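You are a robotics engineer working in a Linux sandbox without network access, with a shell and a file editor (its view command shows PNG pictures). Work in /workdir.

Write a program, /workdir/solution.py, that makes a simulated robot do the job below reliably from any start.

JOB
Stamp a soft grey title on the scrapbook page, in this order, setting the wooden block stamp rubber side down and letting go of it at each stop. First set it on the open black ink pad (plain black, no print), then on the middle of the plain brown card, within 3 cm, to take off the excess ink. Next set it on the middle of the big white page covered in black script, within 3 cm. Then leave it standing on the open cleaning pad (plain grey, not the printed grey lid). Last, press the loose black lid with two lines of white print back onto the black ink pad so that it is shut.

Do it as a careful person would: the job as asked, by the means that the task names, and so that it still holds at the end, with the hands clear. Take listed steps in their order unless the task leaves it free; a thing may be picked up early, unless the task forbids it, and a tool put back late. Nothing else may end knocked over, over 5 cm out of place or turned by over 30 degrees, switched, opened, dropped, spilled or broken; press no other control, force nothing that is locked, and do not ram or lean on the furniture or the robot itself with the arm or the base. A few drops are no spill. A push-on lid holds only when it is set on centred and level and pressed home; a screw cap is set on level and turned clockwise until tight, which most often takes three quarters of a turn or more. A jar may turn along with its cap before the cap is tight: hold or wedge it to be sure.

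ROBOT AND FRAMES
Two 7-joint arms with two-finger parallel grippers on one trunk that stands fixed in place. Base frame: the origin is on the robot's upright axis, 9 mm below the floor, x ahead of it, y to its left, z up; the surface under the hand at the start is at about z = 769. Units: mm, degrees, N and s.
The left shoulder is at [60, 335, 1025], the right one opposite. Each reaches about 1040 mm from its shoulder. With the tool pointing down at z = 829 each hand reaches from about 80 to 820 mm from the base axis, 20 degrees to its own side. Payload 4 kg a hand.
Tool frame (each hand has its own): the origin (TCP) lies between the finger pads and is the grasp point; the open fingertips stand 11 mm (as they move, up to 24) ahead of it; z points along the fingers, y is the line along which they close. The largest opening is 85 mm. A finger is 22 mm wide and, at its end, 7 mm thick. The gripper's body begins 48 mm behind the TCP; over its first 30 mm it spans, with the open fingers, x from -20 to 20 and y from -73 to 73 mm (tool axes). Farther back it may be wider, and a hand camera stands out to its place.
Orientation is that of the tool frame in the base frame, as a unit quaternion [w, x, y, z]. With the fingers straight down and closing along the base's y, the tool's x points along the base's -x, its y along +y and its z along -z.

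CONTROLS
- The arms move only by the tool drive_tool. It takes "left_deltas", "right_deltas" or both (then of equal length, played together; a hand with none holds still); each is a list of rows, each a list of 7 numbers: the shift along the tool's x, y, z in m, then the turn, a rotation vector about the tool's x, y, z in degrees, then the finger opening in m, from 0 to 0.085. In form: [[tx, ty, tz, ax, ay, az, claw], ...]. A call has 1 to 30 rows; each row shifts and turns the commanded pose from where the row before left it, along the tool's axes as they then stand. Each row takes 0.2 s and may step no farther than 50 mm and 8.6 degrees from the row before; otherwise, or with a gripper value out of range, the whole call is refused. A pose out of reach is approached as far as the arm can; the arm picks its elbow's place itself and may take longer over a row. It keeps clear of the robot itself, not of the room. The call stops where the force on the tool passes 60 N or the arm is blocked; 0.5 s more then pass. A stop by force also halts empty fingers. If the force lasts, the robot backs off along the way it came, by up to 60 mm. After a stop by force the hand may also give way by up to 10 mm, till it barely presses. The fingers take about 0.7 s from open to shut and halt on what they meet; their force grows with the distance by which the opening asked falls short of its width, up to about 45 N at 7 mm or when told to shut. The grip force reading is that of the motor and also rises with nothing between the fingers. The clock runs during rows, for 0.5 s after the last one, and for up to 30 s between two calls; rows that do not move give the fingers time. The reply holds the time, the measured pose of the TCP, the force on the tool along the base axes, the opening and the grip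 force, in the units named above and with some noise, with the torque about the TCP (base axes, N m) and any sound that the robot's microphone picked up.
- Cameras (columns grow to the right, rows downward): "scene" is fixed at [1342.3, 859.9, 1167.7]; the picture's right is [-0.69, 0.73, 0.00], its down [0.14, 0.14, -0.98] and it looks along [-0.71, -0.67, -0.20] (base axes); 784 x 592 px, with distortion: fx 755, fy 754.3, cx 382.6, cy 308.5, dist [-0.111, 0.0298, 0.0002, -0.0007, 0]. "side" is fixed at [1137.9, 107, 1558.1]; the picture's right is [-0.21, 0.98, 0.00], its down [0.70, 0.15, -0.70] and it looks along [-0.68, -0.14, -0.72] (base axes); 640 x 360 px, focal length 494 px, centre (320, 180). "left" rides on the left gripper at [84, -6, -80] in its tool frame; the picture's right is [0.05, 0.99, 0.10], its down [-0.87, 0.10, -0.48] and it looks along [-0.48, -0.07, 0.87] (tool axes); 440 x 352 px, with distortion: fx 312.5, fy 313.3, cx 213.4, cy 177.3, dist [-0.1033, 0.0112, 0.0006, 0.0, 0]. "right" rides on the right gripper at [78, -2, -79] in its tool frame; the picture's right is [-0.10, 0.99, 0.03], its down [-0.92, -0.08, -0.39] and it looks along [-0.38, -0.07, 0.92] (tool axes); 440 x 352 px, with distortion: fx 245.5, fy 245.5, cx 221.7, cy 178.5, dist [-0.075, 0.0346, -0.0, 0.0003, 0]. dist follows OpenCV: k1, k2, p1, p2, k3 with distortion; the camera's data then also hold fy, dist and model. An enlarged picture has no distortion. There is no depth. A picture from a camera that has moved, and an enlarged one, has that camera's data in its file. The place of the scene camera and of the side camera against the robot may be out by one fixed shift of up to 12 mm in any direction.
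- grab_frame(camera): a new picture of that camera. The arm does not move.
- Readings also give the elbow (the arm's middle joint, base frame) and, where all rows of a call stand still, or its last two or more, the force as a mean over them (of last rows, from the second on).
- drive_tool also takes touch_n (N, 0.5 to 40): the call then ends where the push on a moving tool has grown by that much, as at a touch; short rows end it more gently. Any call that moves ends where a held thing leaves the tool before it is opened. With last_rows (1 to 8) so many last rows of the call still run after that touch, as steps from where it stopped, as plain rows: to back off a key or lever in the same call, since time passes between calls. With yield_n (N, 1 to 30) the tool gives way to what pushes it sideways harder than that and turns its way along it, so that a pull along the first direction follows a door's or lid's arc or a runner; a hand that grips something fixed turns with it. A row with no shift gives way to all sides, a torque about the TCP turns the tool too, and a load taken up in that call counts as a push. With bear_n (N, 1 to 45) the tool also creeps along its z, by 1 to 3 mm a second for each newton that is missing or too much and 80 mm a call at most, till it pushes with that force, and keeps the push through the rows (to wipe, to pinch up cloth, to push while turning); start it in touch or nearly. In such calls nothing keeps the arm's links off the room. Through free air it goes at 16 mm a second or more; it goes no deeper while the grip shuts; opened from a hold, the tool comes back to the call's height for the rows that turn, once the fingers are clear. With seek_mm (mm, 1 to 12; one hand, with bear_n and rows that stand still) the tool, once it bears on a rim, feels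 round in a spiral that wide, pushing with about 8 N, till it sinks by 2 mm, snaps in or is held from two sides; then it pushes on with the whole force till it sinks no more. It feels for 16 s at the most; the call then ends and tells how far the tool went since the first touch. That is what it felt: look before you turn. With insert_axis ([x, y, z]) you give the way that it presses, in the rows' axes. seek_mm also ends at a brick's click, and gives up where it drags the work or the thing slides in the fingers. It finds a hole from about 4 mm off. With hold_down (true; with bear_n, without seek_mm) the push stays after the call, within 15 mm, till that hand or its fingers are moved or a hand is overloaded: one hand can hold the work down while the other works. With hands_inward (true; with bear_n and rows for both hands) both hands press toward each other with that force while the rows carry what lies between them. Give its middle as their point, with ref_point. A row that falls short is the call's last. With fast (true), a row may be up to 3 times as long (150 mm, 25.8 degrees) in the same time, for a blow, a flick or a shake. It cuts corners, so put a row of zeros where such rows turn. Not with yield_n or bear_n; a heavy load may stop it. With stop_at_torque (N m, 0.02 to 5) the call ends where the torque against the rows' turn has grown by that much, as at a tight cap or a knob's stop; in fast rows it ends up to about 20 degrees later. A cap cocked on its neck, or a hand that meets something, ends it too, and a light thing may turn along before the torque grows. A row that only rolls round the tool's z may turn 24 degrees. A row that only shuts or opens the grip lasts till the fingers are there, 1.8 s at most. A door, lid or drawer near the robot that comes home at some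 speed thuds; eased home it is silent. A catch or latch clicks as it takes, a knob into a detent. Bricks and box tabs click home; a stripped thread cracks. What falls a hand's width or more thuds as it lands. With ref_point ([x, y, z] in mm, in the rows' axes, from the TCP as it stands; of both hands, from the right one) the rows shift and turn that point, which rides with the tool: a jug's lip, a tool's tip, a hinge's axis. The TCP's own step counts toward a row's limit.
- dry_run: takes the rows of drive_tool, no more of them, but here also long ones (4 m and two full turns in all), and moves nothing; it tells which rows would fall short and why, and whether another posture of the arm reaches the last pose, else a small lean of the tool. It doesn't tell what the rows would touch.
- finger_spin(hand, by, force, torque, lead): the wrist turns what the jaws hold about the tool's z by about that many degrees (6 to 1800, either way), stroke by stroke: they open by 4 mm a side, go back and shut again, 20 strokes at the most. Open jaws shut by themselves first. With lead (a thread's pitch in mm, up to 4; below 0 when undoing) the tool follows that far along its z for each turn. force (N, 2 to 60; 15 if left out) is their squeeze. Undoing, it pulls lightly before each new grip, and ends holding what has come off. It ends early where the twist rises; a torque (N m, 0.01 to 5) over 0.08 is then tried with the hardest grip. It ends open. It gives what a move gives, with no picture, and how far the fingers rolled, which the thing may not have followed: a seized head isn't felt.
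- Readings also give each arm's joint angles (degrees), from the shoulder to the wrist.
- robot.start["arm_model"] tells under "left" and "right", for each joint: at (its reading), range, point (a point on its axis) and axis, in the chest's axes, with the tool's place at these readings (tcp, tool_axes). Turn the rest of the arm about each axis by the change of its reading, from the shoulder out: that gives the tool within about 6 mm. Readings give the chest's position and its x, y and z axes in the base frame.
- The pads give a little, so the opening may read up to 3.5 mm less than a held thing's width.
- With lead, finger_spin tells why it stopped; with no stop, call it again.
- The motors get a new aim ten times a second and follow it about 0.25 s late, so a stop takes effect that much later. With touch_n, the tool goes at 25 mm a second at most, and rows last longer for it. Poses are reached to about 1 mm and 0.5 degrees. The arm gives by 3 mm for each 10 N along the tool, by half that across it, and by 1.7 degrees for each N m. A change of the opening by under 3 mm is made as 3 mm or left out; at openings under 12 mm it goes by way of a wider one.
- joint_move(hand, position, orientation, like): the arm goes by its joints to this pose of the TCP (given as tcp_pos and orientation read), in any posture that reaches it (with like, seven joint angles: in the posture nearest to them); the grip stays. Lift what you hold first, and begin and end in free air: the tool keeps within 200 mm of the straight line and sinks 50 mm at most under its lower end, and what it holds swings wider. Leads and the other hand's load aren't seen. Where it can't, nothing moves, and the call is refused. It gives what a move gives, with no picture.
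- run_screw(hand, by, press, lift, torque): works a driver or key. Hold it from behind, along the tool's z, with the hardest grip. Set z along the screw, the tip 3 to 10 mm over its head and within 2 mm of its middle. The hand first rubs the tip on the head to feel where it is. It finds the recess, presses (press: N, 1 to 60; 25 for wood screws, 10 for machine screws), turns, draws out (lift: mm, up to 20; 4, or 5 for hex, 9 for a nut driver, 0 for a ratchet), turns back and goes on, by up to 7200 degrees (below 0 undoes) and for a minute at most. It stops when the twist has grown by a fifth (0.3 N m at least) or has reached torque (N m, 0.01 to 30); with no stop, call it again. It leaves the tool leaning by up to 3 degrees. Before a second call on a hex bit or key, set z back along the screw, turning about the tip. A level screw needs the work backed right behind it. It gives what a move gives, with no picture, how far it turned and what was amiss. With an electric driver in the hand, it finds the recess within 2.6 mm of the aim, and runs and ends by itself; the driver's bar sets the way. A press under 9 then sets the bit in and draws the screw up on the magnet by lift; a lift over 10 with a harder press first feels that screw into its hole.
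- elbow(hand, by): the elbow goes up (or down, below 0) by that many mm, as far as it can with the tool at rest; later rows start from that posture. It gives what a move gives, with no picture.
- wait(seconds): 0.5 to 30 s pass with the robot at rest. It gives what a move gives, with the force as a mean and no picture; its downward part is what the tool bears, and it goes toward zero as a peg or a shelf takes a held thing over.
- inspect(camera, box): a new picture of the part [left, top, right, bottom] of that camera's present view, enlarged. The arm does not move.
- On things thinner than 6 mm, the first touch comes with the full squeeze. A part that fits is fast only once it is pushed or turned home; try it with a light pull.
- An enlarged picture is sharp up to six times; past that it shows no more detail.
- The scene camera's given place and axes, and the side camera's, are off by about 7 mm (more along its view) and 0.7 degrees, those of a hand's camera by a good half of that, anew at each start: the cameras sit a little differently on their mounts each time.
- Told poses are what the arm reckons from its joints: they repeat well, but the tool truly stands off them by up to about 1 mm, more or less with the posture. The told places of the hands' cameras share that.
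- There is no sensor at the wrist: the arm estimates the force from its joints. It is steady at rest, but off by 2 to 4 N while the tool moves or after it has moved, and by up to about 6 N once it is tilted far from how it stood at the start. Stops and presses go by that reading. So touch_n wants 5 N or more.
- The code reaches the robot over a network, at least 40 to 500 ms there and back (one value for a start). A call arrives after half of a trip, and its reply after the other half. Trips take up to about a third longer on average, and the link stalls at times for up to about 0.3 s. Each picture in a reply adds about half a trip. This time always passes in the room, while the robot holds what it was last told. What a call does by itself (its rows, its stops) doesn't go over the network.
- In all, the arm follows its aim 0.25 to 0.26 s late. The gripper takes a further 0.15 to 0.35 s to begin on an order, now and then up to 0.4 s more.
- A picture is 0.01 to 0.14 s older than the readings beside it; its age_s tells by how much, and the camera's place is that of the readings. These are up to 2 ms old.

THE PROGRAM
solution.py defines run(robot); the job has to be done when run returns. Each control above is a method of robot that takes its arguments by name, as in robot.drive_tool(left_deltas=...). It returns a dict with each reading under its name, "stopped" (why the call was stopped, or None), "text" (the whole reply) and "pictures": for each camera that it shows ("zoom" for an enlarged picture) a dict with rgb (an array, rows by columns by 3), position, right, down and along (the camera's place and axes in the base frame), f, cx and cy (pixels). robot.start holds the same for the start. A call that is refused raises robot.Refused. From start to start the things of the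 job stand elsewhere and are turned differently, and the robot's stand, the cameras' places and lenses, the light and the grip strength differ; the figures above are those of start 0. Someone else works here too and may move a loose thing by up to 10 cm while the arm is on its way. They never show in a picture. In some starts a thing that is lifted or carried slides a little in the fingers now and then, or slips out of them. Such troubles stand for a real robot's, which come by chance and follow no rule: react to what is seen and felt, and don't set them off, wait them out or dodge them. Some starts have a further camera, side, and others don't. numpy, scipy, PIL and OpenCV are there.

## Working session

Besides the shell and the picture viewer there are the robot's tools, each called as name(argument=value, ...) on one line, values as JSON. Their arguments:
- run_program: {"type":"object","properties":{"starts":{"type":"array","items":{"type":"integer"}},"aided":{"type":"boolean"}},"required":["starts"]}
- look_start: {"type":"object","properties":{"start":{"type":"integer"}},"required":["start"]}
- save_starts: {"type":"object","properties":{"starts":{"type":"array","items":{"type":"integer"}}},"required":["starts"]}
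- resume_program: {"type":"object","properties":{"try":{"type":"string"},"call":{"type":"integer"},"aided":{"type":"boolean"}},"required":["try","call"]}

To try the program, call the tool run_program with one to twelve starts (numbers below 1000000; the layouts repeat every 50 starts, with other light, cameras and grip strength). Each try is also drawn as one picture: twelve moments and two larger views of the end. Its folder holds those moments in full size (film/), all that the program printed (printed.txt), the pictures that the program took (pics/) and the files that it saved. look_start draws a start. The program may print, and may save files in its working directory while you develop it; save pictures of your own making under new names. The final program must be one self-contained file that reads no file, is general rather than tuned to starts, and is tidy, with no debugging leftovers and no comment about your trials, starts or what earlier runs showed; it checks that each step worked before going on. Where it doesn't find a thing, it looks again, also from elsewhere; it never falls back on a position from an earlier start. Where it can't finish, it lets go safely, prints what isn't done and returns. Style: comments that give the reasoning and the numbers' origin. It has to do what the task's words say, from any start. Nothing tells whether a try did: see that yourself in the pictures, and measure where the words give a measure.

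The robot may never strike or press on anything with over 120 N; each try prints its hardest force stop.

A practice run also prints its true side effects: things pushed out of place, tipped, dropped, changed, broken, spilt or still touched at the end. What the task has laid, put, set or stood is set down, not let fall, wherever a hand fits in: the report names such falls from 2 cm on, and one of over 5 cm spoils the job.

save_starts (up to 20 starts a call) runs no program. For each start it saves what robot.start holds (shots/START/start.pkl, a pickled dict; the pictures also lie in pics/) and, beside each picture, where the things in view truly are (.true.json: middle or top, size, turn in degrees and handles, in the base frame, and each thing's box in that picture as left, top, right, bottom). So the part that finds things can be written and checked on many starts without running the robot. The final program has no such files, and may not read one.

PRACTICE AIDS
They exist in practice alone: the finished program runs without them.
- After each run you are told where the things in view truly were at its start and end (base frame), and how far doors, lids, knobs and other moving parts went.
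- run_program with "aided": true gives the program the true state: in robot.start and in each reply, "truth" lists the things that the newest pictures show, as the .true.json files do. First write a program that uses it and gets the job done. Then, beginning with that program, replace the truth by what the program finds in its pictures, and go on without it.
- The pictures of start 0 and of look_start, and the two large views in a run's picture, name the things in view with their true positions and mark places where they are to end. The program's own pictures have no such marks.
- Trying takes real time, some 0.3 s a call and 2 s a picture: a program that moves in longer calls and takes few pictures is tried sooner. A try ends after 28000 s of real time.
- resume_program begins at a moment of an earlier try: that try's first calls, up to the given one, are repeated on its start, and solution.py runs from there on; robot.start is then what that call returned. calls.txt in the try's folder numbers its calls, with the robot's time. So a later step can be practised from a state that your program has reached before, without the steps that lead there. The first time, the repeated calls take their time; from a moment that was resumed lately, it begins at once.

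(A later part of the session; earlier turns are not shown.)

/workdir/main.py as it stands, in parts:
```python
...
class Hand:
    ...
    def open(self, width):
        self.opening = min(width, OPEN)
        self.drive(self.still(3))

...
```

```bash
cd /workdir && sed -n 900,1450p main.py
```

```text
            # The raised felt has a dark seam all round, where no cast shadow can mislead.
            size, sign = ((FELT, -1) if thing in (self.pad, self.cleaner)
                          else (thing.size, 1 if thing is self.lid else 0))
            top, axes = outline(close, top, axes, size, sign)
            if moved < 30 or framed(close, top, axes, size):
                thing.top, thing.axes = top, axes
                if thing.lines:
                    thing.face = Face(close, thing, np.round(np.multiply(thing.size[:2], 0.85)))
                return True
        return False

    def follow(self, view, thing):
        """Find a thing by its learned print."""
        if thing is self.page:
            # Its words repeat, so a wrong place can match by 0.5; the right one does by 0.8.
            turns = np.arange(-9, 10, 1.5)
            score, top, axes = thing.face.search(view, thing.top, thing.axes, 25, turns)
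            if score > 0.6:
                thing.top, thing.axes = np.r_[top[:2], view.hand.table], axes
            return score > 0.6
        middle, radius = view.field()
        score, top, axes = max(
            (thing.face.search(view, middle + UP * (thing.size[2] + under), np.eye(3),
                               min(radius, 260) - 30, range(0, 360, 5))
             for under in (0, self.pad.size[2])), key=lambda fit: fit[0])
        if score < 0.5:
            return False
        close = view.hand.zoom(view, corners(top, axes, thing.size, 5))
        score, top, axes = thing.face.refine(close, top, axes)
        if score < 0.55:  # the page's script can pass the coarse match, but not the fine one
            return False
        for under in (0, self.pad.size[2]) if thing is self.stamp else (0,):
            z = view.hand.table + under + thing.size[2]
            if abs(top[2] - z) < 4.5 and tilt(axes) < LEVEL:
                top, axes = thing.face.settle(view, top, z), turn(heading(axes[:, 0]))
        thing.top, thing.axes = top, axes
        return True

    def check(self, hand, thing):
        """Look closely at a thing that the hand has just left."""
        hand.rise(CLOSE)
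        hand.opening = OPEN
        for ahead in (0, 35, -35):
            point = thing.top + turn(tool_yaw(hand.axes)) @ [ahead, 0, 0]
            hand.go(hand.viewpoint(point, CLOSE, hand.axes))
            if self.see(hand, thing):
                return
        raise Retry(f"the {thing.name} isn't where it was left")

    # ------------------------------------------------------------ choosing a grip

    def effort(self, hand, point, yaw, lean):
        """Strain of working at a point, more where a leaning hand lies low over clutter."""
        back = -np.stack([np.cos(np.radians(yaw)), np.sin(np.radians(yaw)), 0 * yaw], -1)
        slope = np.radians(max(lean, 1))
        low = (90 + 45 / np.sin(slope)) * np.tan(slope)  # so far back it is under a mug's height
        clutter = sum(self.map.clutter_at(point + back * way) for way in np.arange(80, low, 30))
        return hand.strain(point + UP * 25, yaw, lean) + 1.5 * clutter

    def crowded(self, thing, quarter):
        """Whether an open finger would come down on a pad or the lid beside the thing."""
        half = thing.size[1 - quarter % 2] / 2
        tips = [(x, side * (half + y), 0) for x, y, side in product((-12, 0, 12), (4, 18), (-1, 1))]
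        tips = thing.top + np.array(tips) @ turn(thing.yaw + 90 * quarter).T
        return any((2 * abs((tips - other.top) @ other.axes) - 5 < other.size)[:, :2].all(1).any()
                   for other in (self.pad, self.cleaner, self.lid)
                   if other is not thing and other.top[2] > thing.top[2] - thing.size[2] + 4)

    def way_to_set(self, hand, thing, target, quarter, lean):
        """The cost and the hand's heading of the best way to set the thing on the target."""
        angles = np.arange(0, 360, 180 if thing is self.lid else 10)
        yaws = wrap(target.yaw + angles + 90 * quarter)
        costs = (self.effort(hand, target.top, yaws, lean)
                 + ((yaws - wrap(thing.yaw + 90 * quarter)) / 150) ** 2)
        if target.size[2]:  # lengthwise, the stamp has the most felt around it
            costs += np.minimum((wrap(angles, 180) / 30) ** 2, 4)
        return costs.min(), yaws[costs.argmin()]

    def plan(self, thing, target):
        """Hand, grip and lean that do for both ends: the lean stays, to keep the thing level."""
        plans = []
        for hand, quarter, lean in product(self.hands, range(4), range(4, 63, 3)):
            cost = self.effort(hand, thing.top, wrap(thing.yaw + 90 * quarter), lean)
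            if np.isfinite(cost):
                cost += self.way_to_set(hand, thing, target, quarter, lean)[0]
                # The stamp sits best by its long sides; the lid, crosswise, hides the least.
                cost += 1.5 * (quarter % 2 == (thing is self.stamp))
                cost += 8 * self.crowded(thing, quarter) + 2 * self.tried[hand, quarter]
                cost += ((lean - 20) / 18) ** 2 + apart(hand.tcp, thing.top) / 600
                plans.append(Plan(cost, hand, quarter, lean))
        plans = [plan for plan in plans if np.isfinite(plan.cost)]
        if not plans:
            raise GiveUp(f"no arm reaches both the {thing.name} and the {target.name}")
        return min(plans, key=lambda plan: plan.cost)

    def plan_tipping(self, fallen):
        """A grip on the fallen stamp, and the place, heading and lean at which to let it go.

        The lean changes by a quarter turn at best; from 64 degrees on the stamp rocks the rest
        of the way. Where neither is in reach, it is first brought nearer as it lies.
        """
        # Not on the page, where it would print; and by the ink pad, since farther off the top
        # of something tall and white could pass for the table.
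        bare = [place for place in self.map.bare if apart(place, self.pad.top) < 250
                and all(apart(place, thing.top) > 90 for thing in self.blocks[:-1])]
        options, start = [], fallen.top
        for hand in self.hands:
            near = [at for at in bare if hand.strain(at, heading(at - hand.shoulder), -16) < 9]
            near = sorted(near, key=lambda at: apart(at, start))[:8] or [start]
            for quarter, lean, tip, at in product((1, 3), range(-20, 61, 4), (0, 64, 72, 80), near):
                yaw, end = wrap(fallen.yaw + 90 * quarter), lean + tip * (quarter - 2)
                if not -20 <= end <= 60:  # past these, the camera or the wrist nears the table
                    continue
                yaws = heading(at - hand.shoulder) + np.arange(-90, 91, 15)
                costs = (self.effort(hand, start, yaw, lean) + self.effort(hand, at, yaws, end)
                         + hand.strain((start + at) / 2, (yaw + yaws) / 2, (lean + end) / 2)
                         + (80 - tip) / 8 + 50 * (tip == 0) + apart(at, start) / 200)
                plan = Plan(costs.min(), hand, quarter, lean)
                if np.isfinite(plan.cost):
                    options.append((plan, at, yaws[costs.argmin()], end))
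        if not options:
            raise GiveUp("the stamp fell over where no arm can stand it up")
        return min(options, key=lambda option: option[0].cost)

    # ------------------------------------------------------------ moving things

    def approach(self, thing, target):
        """Bring a hand over the thing and look; plan anew if it no longer lies as it did."""
        for _ in range(4):
            plan = self.plan(thing, target)
            hand, top, yaw = self.use(plan.hand), thing.top, thing.yaw
            axes = tool_axes(yaw + 90 * plan.quarter, plan.lean)
            hand.rise(CLOSE)
            hand.go(hand.viewpoint(top, CLOSE, axes), axes)
            self.check(hand, thing)
            if apart(thing.top, top) < 20 and abs(wrap(thing.yaw - yaw)) < 8:
                return plan
        raise Retry(f"the {thing.name} doesn't stay in one place")

    def take(self, thing, plan):
        """Grip the thing where it lies. Gives its seat: its top and axes in the tool's frame."""
        hand, width = plan.hand, thing.size[1 - plan.quarter % 2]
        base = thing.axes if tilt(thing.axes) > LEVEL else turn(thing.yaw)
        axes = base @ tool_axes(90 * plan.quarter, plan.lean)
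        # The lowest corner of the fingertips goes 6 mm over the stamp's foot, clear of the ink,
        # and 2 mm over the flat lid's; the part of the pads that grips is then at the middle.
        over, pads, lift = (2, [-5, 0, -3], 0.5) if thing is self.lid else (6, [0, 0, -9], 3)
        corner = axes @ [np.copysign(10, -plan.lean), 0, fingertip(width)]
        pads = axes @ (pads + UP * fingertip(width))
        normal = base[:, 2]
        tcp = thing.top - pads + normal * (over - thing.size[2] + (pads - corner) @ normal)
        hand.opening = min(width + 16, OPEN)
        hand.go(tcp + UP * (CLOSE - 40), axes)
        hand.reach(tcp + UP * (thing.size[2] + 8), axes)
        if hand.lower(tcp[2], 3):
            if hand.tcp[2] > tcp[2] + thing.size[2] / 2:
                raise Retry(f"the fingers met something beside the {thing.name}")
            hand.go(hand.tcp + UP * 3)
        # The tips swing forward as they shut. Rising meanwhile keeps them from squeezing the
        # thing down, which would shove light paper out from under it.
        if hand.opening > width + 8:
            hand.open(width + 8)
        hand.opening = width - 8  # 7 mm short of the width gives the full grip
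        seat = hand.axes.T @ (thing.top - hand.tcp), hand.axes.T @ thing.axes
        hand.drive(hand.rows(hand.tcp + UP * lift, axes, lift / 7.5, False), touch_n=30)
        hand.drive(hand.still(2))
        if abs(hand.width - width) > 4:
            raise Retry(f"the fingers missed the {thing.name}")
        hand.holds = hand.width
        return seat

    def seat_in_hand(self, hand, thing, seat):
        """The held thing's top and axes in the tool's frame, seen anew: it may have slid."""
        top, axes = hand.tcp + hand.axes @ seat[0], hand.axes @ seat[1]
        view = hand.look()
        _, top, axes = thing.face.search(view, top, axes, 30, range(-12, 13, 4))
        view = hand.zoom(view, corners(top, axes, thing.size, 7))
        score, top, axes = thing.face.refine(view, top, axes)
        if score < 0.45:
            return seat
        if thing is self.lid:  # in the air it has no shadow beside it, so its edges show best
            top, axes = outline(view, top, axes, thing.size, 1, reach=2)
        return hand.axes.T @ (top - hand.tcp), hand.axes.T @ axes

    def detour(self, start, end):
        """A point to pass on the way, so that a thing which slipped would land on nothing that
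        tips it, nor on the page's middle before its turn."""
        shun = [thing.top for thing in self.blocks + [self.page]
                if min(apart(thing.top, start), apart(thing.top, end)) > 90]
        aside = np.cross(UP, end - start) / max(apart(start, end), 1)

        def cost(offset):
            via = (start + end) / 2 + aside * offset
            path = np.r_[np.linspace(start, via, 15), np.linspace(via, end, 15)]
            return abs(offset) / 5 + sum(max(80 - apart(path, point).min(), 0) for point in shun)

        offset = min(range(-100, 101, 20), key=cost)
        return [(start + end) / 2 + aside * offset] if offset else []

    def carry(self, thing, target, plan, seat):
        """Carry the thing up to the target and see that anew. Gives the heading to set it by."""
        hand = plan.hand
        # Its foot passes over the pads' 12 mm even if it slides down by half the stamp's height,
        # yet has a short way to fall. The lid goes over the stamp on its pad too, if that is near.
        way = np.linspace(thing.top, target.top, 20)
        foot = 45 if thing is self.lid and apart(way, self.stamp.top).min() < 150 else 27
        height = foot + thing.size[2] - (hand.axes @ seat[0])[2]
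        hand.rise(height)
        # It may have been moved by 10 cm; a picture from here shows about 8 cm to each side.
        offsets = [(0, 0), (-70, 0), (-40, 70), (50, 50), (50, -50), (-40, -70)]
        missed = 0
        for _ in range(len(offsets) + 3):
            cost, yaw = self.way_to_set(hand, thing, target, plan.quarter, plan.lean)
            if not np.isfinite(cost) or missed == len(offsets):
                break
            axes, old_top, old_yaw = tool_axes(yaw, plan.lean), target.top, target.yaw
            tcp = (self.lookout(hand, thing, target, seat, axes, height)
                   + turn(yaw) @ [*offsets[missed], 0])
            for via in self.detour(hand.tcp, tcp):
                hand.go(via, tool_axes((yaw + tool_yaw(hand.axes)) / 2, plan.lean), step=20)
            hand.go(tcp, axes, step=20)
            thing.top, thing.axes = hand.tcp + hand.axes @ seat[0], hand.axes @ seat[1]
            if not self.see(hand, target, cover=thing):
                missed += 1
                continue
            twist = wrap(target.yaw - old_yaw, 180)
            if not missed and apart(target.top, old_top) < 12 and abs(twist) < 6:
                return yaw + twist
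            missed = 0
        raise Retry(f"the {target.name} isn't where it was")

    @staticmethod
    def lookout(hand, thing, target, seat, axes, height):
        """The TCP from which the camera sees the target just past the held thing."""
        ahead = turn(tool_yaw(axes))[:, 0]
        eye = axes @ hand.eye
        held = corners(axes @ seat[0], axes @ seat[1], thing.size) - eye
        hidden = (eye + held * (target.size[2] - height - eye[2]) / held[:, 2:]) @ ahead
        depth = min(np.ptp(corners(target.top, target.axes, target.size) @ ahead) / 2, 50)
        return np.r_[(target.top - ahead * (hidden.max() + depth + 8))[:2], hand.table + height]

    @staticmethod
    def holding_at(seat, top, axes):
        """The tool's pose that brings the held thing to this one."""
        tool = axes @ seat[1].T
        return top - tool @ seat[0], tool

    def hover(self, hand, thing, seat, top, level):
        """Bring the held thing level just over a pose. Gives its seat, as seen there."""
        for gap in (12, 5):
            seat = self.seat_in_hand(hand, thing, seat)
            tcp, axes = self.holding_at(seat, top + UP * gap, level)
            hand.rise(tcp[2] - hand.table)
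            hand.reach(tcp, axes)
        return seat

    def set_stamp(self, hand, target, seat, level):
        stamp, top = self.stamp, target.top + UP * self.stamp.size[2]
        tcp, _ = self.holding_at(self.hover(hand, stamp, seat, top, level), top, level)
        stamp.top, stamp.axes = top, level
        # Let go just over it, by the errors of camera and arm together: pressed down in the
        # grip, the stamp would bear on one edge and shove the paper out from under it.
        if hand.lower(tcp[2] + 2.5):
            hand.go(hand.tcp + UP * 2)

    def set_lid(self, hand, pad, seat, level):
        """The lid has less play on the pad than the arm's 1 mm, so hook one corner over the rim,
        draw it against the pad, which lines up with it, and only then lower the rest."""
        lid, top, hand.heard = self.lid, pad.top + UP * self.lid.size[2], ""
        sides = np.sign((hand.shoulder - top) @ level) * [1, 1, 0]
        corner = level @ sides
        seat = self.hover(hand, lid, seat, top + corner * 3, level)
        lid.top, lid.axes = top, level
        # Set off by 3 mm it can't sink in, so a touch gives the height of the rim.
        if not hand.lower(hand.tcp[2] - 13, 1):
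            raise Retry("the ink pad wasn't under the lid")
        rim = top[2] = (hand.tcp + hand.axes @ seat[0])[2]
        # That corner dips by 5 mm, while the two next to it stay 1.5 mm over the rim.
        dipped = level @ rotation(np.degrees(np.cross(UP, 5 * sides / lid.size)))
        for out, over, axes in ((3, 2, dipped), (-1.2, 1.5, dipped), (-2, -3, level)):
            pose = self.holding_at(seat, top + corner * out + UP * over, axes)
            hand.drive(hand.rows(*pose, 1, False), touch_n=2 * TOUCH)
        hand.lower(hand.tcp[2] - 5, 0.7)
        top[2] = (hand.tcp + hand.axes @ seat[0])[2]
        if top[2] > rim - 2:  # centred, it sinks by about 4 mm before it has to be pressed
            raise Retry("it didn't sink over the rim")

    @staticmethod
    def let_go(hand):
        hand.holds = None
        hand.open(hand.width + 16)
        hand.rise(CLOSE)

    @staticmethod
    def point_at(hand, thing, gap):
        """Bring the shut fingertips that near over the thing's middle, ready to press it."""
        top, yaw = thing.top, heading(thing.top - hand.shoulder)
        leans = np.arange(4, 63, 2)  # the more upright, the less the arm's give drags it sideways
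        axes = tool_axes(yaw, leans[np.argmin(hand.strain(top + UP * 25, yaw, leans) + leans / 8)])
        tcp = top - axes @ [-9, 0, fingertip(0)]  # leaning, the tips touch with their rear corner
        hand.opening = 0
        hand.go(np.r_[tcp[:2], hand.table + CLOSE], axes)
        hand.reach(tcp + UP * gap, axes)

    def stand_up(self, hand, near):
        """If the stamp lies fallen near that place, turn it toward its rubber. True if it did."""
        glimpse = spot_fallen(hand, self.stamp, near)
        if not glimpse:
            return False
        hand.aim(glimpse.top, CLOSE)  # only from straight above does it show which face is up
        fallen = spot_fallen(hand, self.stamp, glimpse.top)
        if not fallen or apart(fallen.top, glimpse.top) > 40:
            return False
        self.stamp.top, self.stamp.axes = fallen.top, fallen.axes
        plan, place, yaw, lean = self.plan_tipping(fallen)
        hand, axes = self.use(plan.hand), tool_axes(yaw, lean)
        seat = self.take(fallen, plan)
        box = corners(axes @ seat[0], axes @ seat[1], fallen.size)
        tcp = np.r_[(place - box.mean(0))[:2], hand.table + 1.5 - box[:, 2].min()]
        hand.go(hand.tcp + UP * 22)
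        hand.reach(tcp + UP * 22, axes)
        self.stamp.top = np.r_[place[:2], hand.table + self.stamp.size[2]]
        hand.lower(tcp[2], 2)
        self.let_go(hand)
        return True

    def move(self, thing, target):
        """Take the thing, set it on the target, let go and look at it there."""
        plan = self.approach(thing, target)
        hand = plan.hand
        self.tried[hand, plan.quarter] += 1
        seat = self.take(thing, plan)
        source = hand.tcp - UP, hand.axes, thing.top, thing.axes
        try:
            level = turn(self.carry(thing, target, plan, seat) - 90 * plan.quarter)
            (self.set_stamp if thing is self.stamp else self.set_lid)(hand, target, seat, level)
        except Retry:
            if hand.holds:  # put it back, to search with an empty hand
                tcp, axes, thing.top, thing.axes = source
                hand.rise(tcp[2] - hand.table + 25)
                hand.go(np.r_[tcp[:2], hand.tcp[2]], axes, step=20)
                hand.lower(tcp[2], 3)
                self.let_go(hand)
            raise
        self.let_go(hand)
        self.check(hand, thing)
        return hand

    def free_hands(self):
        """Set down what is still held, open the fingers and lift them clear."""
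        for hand in self.hands:
            if hand.holds:
                hand.holds = None
                hand.lower(hand.table, 2)
            if hand.tcp[2] < hand.table + CLOSE - 10:
                self.let_go(hand)
            hand.opening = OPEN

    def recover(self, thing, target=None):
        """After a failed try, free the hands and find the thing and its target anew."""
        here = min((hand.tcp for hand in self.hands), key=lambda tcp: tcp[2])
        self.free_hands()
        if not target:
            return
        # What slipped lies some way back from where the hand stopped.
        before, way = thing.top, apart(thing.top, here)
        self.search(thing, *(before + (here - before) * [1, 1, 0] * (1 - back / way)
                             for back in (50, 150) if back < way))
        shift, was_on_pad = thing.top - before, target.size[2] and apart(before, target.top) < 15
        if was_on_pad and apart(thing.top, before) > 15 and abs(shift[2]) < 3:
            target.top = target.top + shift * [1, 1, 0]  # as high as before: its pad went along
        elif apart(thing.top, target.top) > 70:  # else the thing hides it
            self.search(target)

    def persist(self, attempt, *things):
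        """Try a step until its check passes."""
        self.tried.clear()
        trouble = None
        for _ in range(TRIES):
            try:
                if trouble:
                    self.recover(*things)
                return attempt(*things)
            except Retry as retry:
                trouble = str(retry)
            print(f"Trouble with the {things[0].name}: {trouble}. Looking again.")
        raise GiveUp(trouble)

    # ------------------------------------------------------------ the steps

    def stands_on(self, hand, target):
        """Whether the stamp, just seen, is upright on the target's middle."""
        stamp = self.stamp
        rests = tilt(stamp.axes) < 10 and abs(stamp.top[2] - stamp.size[2] - target.top[2]) < 5
        # On a pad its height shows that the pad is under it; paper has to be seen.
        if not target.size[2] and not self.see(hand, target, cover=stamp):
            hand.aim(target.top, WIDE)
            if not self.see(hand, target, cover=stamp):
                self.search(target)
        # 12 mm keeps the rubber on the felt; 20 mm is safely within the 3 cm asked for.
        return rests and apart(stamp.top, target.top) < (12 if target.size[2] else 20)

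    def try_stamp(self, stamp, target):
        hand = self.move(stamp, target)
        if not self.stands_on(hand, target):
            raise Retry("it doesn't stand on the middle")
        if target is not self.cleaner and not self.press_stamp(self.use(hand), target):
            self.check(hand, stamp)  # a press that wasn't felt counts if the stamp is still there
            if not self.stands_on(hand, target):
                raise Retry("it wasn't under the fingers")

    def press_stamp(self, hand, target):
        """Its own weight is too little to pass ink on, so press it once, and lift off in the
        same call. True if the stamp was felt."""
        def rows(*steps):
            return [np.r_[hand.axes.T @ UP * step / 1000, 0, 0, 0, 0].tolist() for step in steps]

        self.point_at(hand, self.stamp, 3)
        if target is self.card:
            # Only a dab, or the card takes too much ink; the arm gives these 6 mm at about 20 N.
            felt = hand.drive(rows(*[-0.5] * 6, -6, 14, 8))
        else:
            felt = hand.drive(rows(*[-0.38] * 28, 8, 8), touch_n=TOUCH, last_rows=2)  # 2 mm/s
        hand.rise(CLOSE)
        return bool(felt)

    def ink_on_page(self, page):
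        """How much darker than the paper the page's middle is, on a grid of a third of a mm."""
        hand, size = self.nearest_hand(page.top), (90, 90, 0)
        hand.aim(page.top, WIDE)
        if not self.see(hand, page):
            self.search(page)
            raise Retry("it isn't where it was")
        view = hand.zoom(hand.look(), corners(page.top, page.axes, size))
        grey = view.sample(view.grey, grid(page.top, page.axes, size, 1 / 3))[0]
        return cv2.morphologyEx(blur(grey, 1), cv2.MORPH_BLACKHAT, np.ones((15, 15)))

    def title_shows(self):
        """Whether the page's middle has strokes that it didn't have at first."""
        ink, middle = self.persist(self.ink_on_page, self.page), len(self.blank) // 2
        before = window(self.blank, middle, middle, 90)
        _, shift, ink = max(((*best_match(image, before), image)
                             for image in (turned(ink, yaw) for yaw in np.arange(-5, 5, 0.25))),
                            key=lambda fit: fit[0])
        after = cv2.getRectSubPix(ink, before.shape, tuple(shift[:2] + middle))
        new = after - cv2.dilate(before, np.ones((5, 5)))
        return (new > 0.04).sum() / 9 > 6  # square mm over the grain; the title has about 100

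    def check_title(self):
        """If nothing was printed, do the round once more."""
        if self.title_shows():
            return
        print("The title doesn't show. Stamping it again.")
        for target in self.stops:
            self.persist(self.try_stamp, self.stamp, target)
        if not self.title_shows():
            print("Not done: the title doesn't show, though the stamp was pressed on the page.")

    def try_keep(self, stamp, target):
        """At the end the stamp must still stand where it was left."""
        hand = self.nearest_hand(stamp.top)
        hand.aim(stamp.top, CLOSE)
        self.check(hand, stamp)
        if not self.stands_on(hand, target):
            self.try_stamp(stamp, target)

    def lid_gap(self, hand):
        """How far the lid, just seen, is from its shut height: 5 mm of overlap with the pad."""
        if tilt(self.lid.axes) > 2.2 or apart(self.lid.top, self.pad.top) > 15:
            return np.inf
        return abs(self.lid.top[2] - hand.table - (self.pad.size[2] + self.lid.size[2] - 5))

    def press_lid(self, hand):
        """Press the lid's middle until it snaps."""
        self.point_at(hand, self.lid, 8)
        if not hand.lower(hand.tcp[2] - 20, 1):
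            raise Retry("it wasn't under the fingers")
        middle = hand.tcp[:2]
        # The arm gives, so the force grows with each 4 mm asked; a push fit takes 45 N at most.
        for _ in range(14):
            pressing = hand.rows(np.r_[middle, hand.tcp[2] - 4], hand.axes, 1, False)
            if hand.drive(pressing) or hand.force[2] > (12 if "snap" in hand.heard else 50):
                break
        hand.rise(CLOSE)

    def try_lid(self, lid, pad):
        hand = self.nearest_hand(lid.top)
        if self.lid_gap(hand) > 3.2:  # half way from sunk over the rim to lying on it
            hand = self.move(lid, pad)
            if self.lid_gap(hand) > 3.2:
                raise Retry("it doesn't sit on the pad")
        pad.top = np.r_[lid.top[:2], pad.top[2]]
        self.press_lid(hand)
        self.check(hand, lid)
        # Unpressed it stands 1.3 mm higher, which is near the camera's limit; the snap is surer.
        if self.lid_gap(hand) > (2.5 if "snap" in hand.heard else 0.6):
            raise Retry("it didn't go home")

    def run(self):
        def stop_on(target):
            return (f"setting the stamp on the {target.name}",
                    lambda: self.persist(self.try_stamp, self.stamp, target))

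        steps = [("finding the things", self.get_ready),
                 *map(stop_on, self.stops),
                 ("checking the title", self.check_title),
                 ("shutting the ink pad", lambda: self.persist(self.try_lid, self.lid, self.pad)),
                 ("checking that the stamp still stands on the cleaning pad",
                  lambda: self.persist(self.try_keep, self.stamp, self.cleaner))]
        troubles = (GiveUp, Retry, self.robot.Refused)
        for done, (name, step) in enumerate(steps):
            try:
                step()
            except troubles as trouble:
                print(f"Stopped: {trouble}. Not done: {'; '.join(s[0] for s in steps[done:])}.")
                break
            print(f"Done: {name}.")
        for tidy in (self.free_hands, *(hand.rest for hand in self.hands)):
            try:
                tidy()
            except troubles as trouble:
                print(f"A hand may not be clear: {trouble}.")


def run(robot):
    Job(robot).run()
```

```bash
cd /workdir && cat dbg.py x_shot.py ev.sh sm.sh lg.sh && sh mk.sh x_shot.py && python3 -c "import ast;ast.parse(open('solution.py').read())" && awk 'length>100' main.py | wc -l
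```

```text
# ======== test wrapper
import pickle as _pk, time as _tm, builtins as _bi
_LOG=[];_REC=[];_T={};_TAG=['']
_N={'stamp':'road trip stamp','ink pad':'black ink pad','black lid':'black ink pad lid','brown card':'kraft card','page':'script scrapbook page','cleaning pad':'stamp cleaning pad'}
np.set_printoptions(suppress=True,linewidth=200,precision=2)
def _log(*a): _LOG.append(' '.join(str(x) for x in a))
def print(*a):
    _log('PRINT',*a)
    if not str(a[0]).startswith('Done'): _bi.print(*a)
def _truth(r):
    t=r.get('truth'); t=t['things'] if isinstance(t,dict) else t
    for x in t or []:
        o=_T.get(x['name'])
        if o and 'pennant' not in x['name'] and (np.linalg.norm(np.subtract(o['centre'],x['centre']))>1.8 or abs(o.get('tilt',0)-x.get('tilt',0))>2): _log('      MOVED',x['name'],o['centre'],o.get('yaw'),'->',x['centre'],x.get('yaw'),x.get('tilt'))
        _T[x['name']]=x
def _err(name,top,axes):
    t=_T.get(_N.get(name))
    if not t or top is None: return ''
    c=np.r_[t['centre'][:2],t['top_z'] if 'top_z' in t else t['centre'][2]+t['size'][2]/2]
    return f"ERR {top-c} yaw {wrap(heading(axes[:,0])-t['yaw'],180) if 'yaw' in t else 0:.1f} tilt {tilt(axes):.1f}/{t.get('tilt')}"
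class _Robot:
    def __init__(s,r): s.r=r; s.start=r.start; s.Refused=r.Refused; _truth(r.start); s.n=0
    def __getattr__(s,k):
        def f(**kw):
            r=getattr(s.r,k)(**kw); s.n+=1
            if k in('drive_tool','joint_move'):
                h=kw.get('hand') or ('left' if 'left_deltas' in kw else 'right'); A=Rotation.from_quat(np.roll(r[h+'_orientation'],-1)).as_matrix()
                ex={a:b for a,b in r.items() if not a.startswith(('left_','right_','left joints','right joints','chest','text','pictures','truth','time','stopped'))}
                _log('   ',s.n,r['time'],k[0],h,len(kw.get(h+'_deltas',[])),r[h+'_tcp_pos'],round(tool_yaw(A)),round(np.degrees(np.arctan2(A[2,0],-A[2,2]))),'F',r[h+'_force'],'w',r[h+'_width'],'q',np.round(r[h+'_joint angles']).astype(int),[a for a in kw if 'deltas' not in a] or '',(r['stopped'] or '')[:70],ex or '')
            _truth(r); return r
        return f
_vi=View.__init__
def _v(s,hand,pic):
    _vi(s,hand,pic); p=dict(pic); p['rgb']=cv2.imencode('.png',np.asarray(pic['rgb'],np.uint8))[1]
    _REC.append(dict(tag=_TAG[0],hand=hand.name,pic=p,w=hand.width,p=hand.tcp,R=hand.axes,T={k:_T[k] for k in _N.values() if k in _T},holds=hand.holds,known={t.name:(t.top,t.axes) for t in _JOB[0].blocks+[_JOB[0].page]})); s.id=len(_REC)-1
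View.__init__=_v
def _wrap(o,n,fmt,tag=None):
    f=o[n] if isinstance(o,dict) else getattr(o,n)
    def g(*a,**k):
        if tag: _TAG[0]=tag(*a,**k)
        r=f(*a,**k); m=fmt(r,*a,**k)
        if m: _log(n.upper(),m)
        return r
    if isinstance(o,dict): o[n]=g
    else: setattr(o,n,g)
_G=globals()
_wrap(Job,'see',lambda r,s,h,t,*a,**k:f"{t.name} {r} #{len(_REC)-1} {t.top} {'' if t.top is None else (round(t.yaw,1),round(t.top[2]-h.table,1),round(tilt(t.axes),1))} {_err(t.name,t.top,t.axes)}".replace('np.float64',''),lambda s,h,t,*a,**k:'see '+t.name)
_wrap(Job,'survey',lambda *a:'',lambda *a:'survey')
_wrap(Job,'search_page',lambda r,s:f"{s.page.top} {_err('page',s.page.top,s.page.axes)}",lambda *a:'page')
_wrap(Job,'calibrate',lambda r,s,h,v:f"{h.name} {r} {h.mount} {h.table:.1f} true {_T.get('script scrapbook page',{}).get('top_z')}",lambda *a:'calib')
_wrap(Job,'plan',lambda r,s,t,g,*a,**k:r and f"{t.name}>{g.name} {r.cost:.1f} {r.hand.name} q{r.quarter} lean {r.lean}")
_wrap(Job,'seat_in_hand',lambda r,s,h,t,seat,*a,**k:f"#{len(_REC)-1} {r[0]} d {r[0]-seat[0]} {rotation_vector(r[1]@seat[1].T)} {_err(t.name,h.tcp+h.axes@r[0],h.axes@r[1])}",lambda s,h,t,*a,**k:'held '+t.name)
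_wrap(_G,'spot_fallen',lambda r,s,*a:f"#{len(_REC)-1} {r and (r.size,r.top,round(r.yaw))} {_T.get('road trip stamp',{}).get('centre')}",lambda *a:'fallen')
_wrap(Job,'plan_tipping',lambda r,s,*a:f"{r[0].cost:.1f} {r[0].hand.name} q{r[0].quarter} lean {r[0].lean} -> {r[1].round()} {r[2]:.0f} {r[3]}")
_wrap(Job,'title_shows',lambda r,*a:f"{r}")
_INK=[]
_wrap(Job,'ink_on_page',lambda r,*a:(_INK.append(r),_pk.dump(_INK,open('ink.pkl','wb')),f"#{len(_REC)-1}")[2],lambda *a:'ink')
_wrap(Job,'lid_gap',lambda r,*a:f"{r:.2f}")
_wrap(Face,'search',lambda r,s,v,*a:f"  #{v.id} {r[0]:.2f}")
_wrap(Face,'refine',lambda r,s,v,*a:f"  #{v.id} {r[0]:.2f}")
_wrap(_G,'spot',lambda r,v,ts:len(ts)<4 and f"  #{v.id} {[[(round(a,2),b[:2].round().tolist()) for a,b,c in r[t][:3]] for t in ts]}")
_wrap(_G,'outline',lambda r,v,top,axes,*a,**k:f"  #{v.id} {axes.T@(r[0]-top)} {heading((axes.T@r[1])[:,0]):.2f}")
_JOB=[]
def run(robot):
    t=_tm.process_time()
    try:
        _JOB[:]=[Job(_Robot(robot))]; _JOB[0].run()
    except Exception:
        import traceback; print(traceback.format_exc())
    _log('CPU',round(_tm.process_time()-t),'pics',len(_REC))
    open('log.txt','w').write('\n'.join(_LOG)+'\n'); _pk.dump((_REC,{h.name:(h.mount,h.table) for h in _JOB[0].hands}),open('rec2.pkl','wb'))

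_tk=Job.try_keep
def _keep(s,*a):
    _tk(s,*a)
    for t in (s.cleaner,s.pad,s.page,s.card):
        h=s.nearest_hand(t.top); h.aim(t.top,CLOSE,lean=-10 if t.size[2] else 25); _TAG[0]='shot'; h.zoom(h.look(),corners(t.top,t.axes,(80,70,0)))
    if _T: l,p=_T['black ink pad lid'],_T['black ink pad']; _log('PRINT lid-pad',np.subtract(l['centre'],p['centre']),l['tilt'],round(wrap(l['yaw']-p['yaw'],180)))
Job.try_keep=_keep
_wrap(Job,'try_stamp',lambda r,s,st,t:_T and f"{t.name} {(np.subtract(_T['road trip stamp']['centre'],_T[_N[t.name]]['centre'])).astype(int).tolist()}")
# notable events of runs
for d in runs/$1*; do echo "== $d $(grep CPU $d/log.txt) t=$(grep -E '^ +[0-9]+ [0-9.]+ [dj] ' $d/log.txt | tail -1 | awk '{print $2}') reach=$(grep -c 'out of reach' $d/log.txt) jm=$(grep -cE '^ +[0-9]+ [0-9.]+ j ' $d/log.txt) gaps $(grep LID_GAP $d/log.txt | awk '{printf $2" "}') snap=$(grep -c snap $d/log.txt)"
grep -nE "PRINT [^D]|SEE .* False|CALIBRATE .* False|MOVED (kraft|script|stamp clean)" $d/log.txt | sed -E 's/None//g; s/\.0//g; s/ +/ /g; s/(False #[0-9]+).*/\1/' | cut -c1-130; done
# summary of a run's log
grep -E "^(CALIB|SEE|PLAN|PRINT|LID_GAP|CPU|SEARCH_PAGE)" runs/$1/log.txt | sed -E 's/\[[^]]*\] \(\(/(/; s/[()]//g; s/ +/ /g; s/SEE (.*) False (#[0-9]+).*/SEE \1 False \2/' | cut -c1-${2:-110}
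sed -n "$2p" runs/$1/log.txt | sed -E 's/ q \[[^]]*\]//; s/ +/ /g; s/\((left|right) hand\)//' | cut -c1-${3:-150}
0
```

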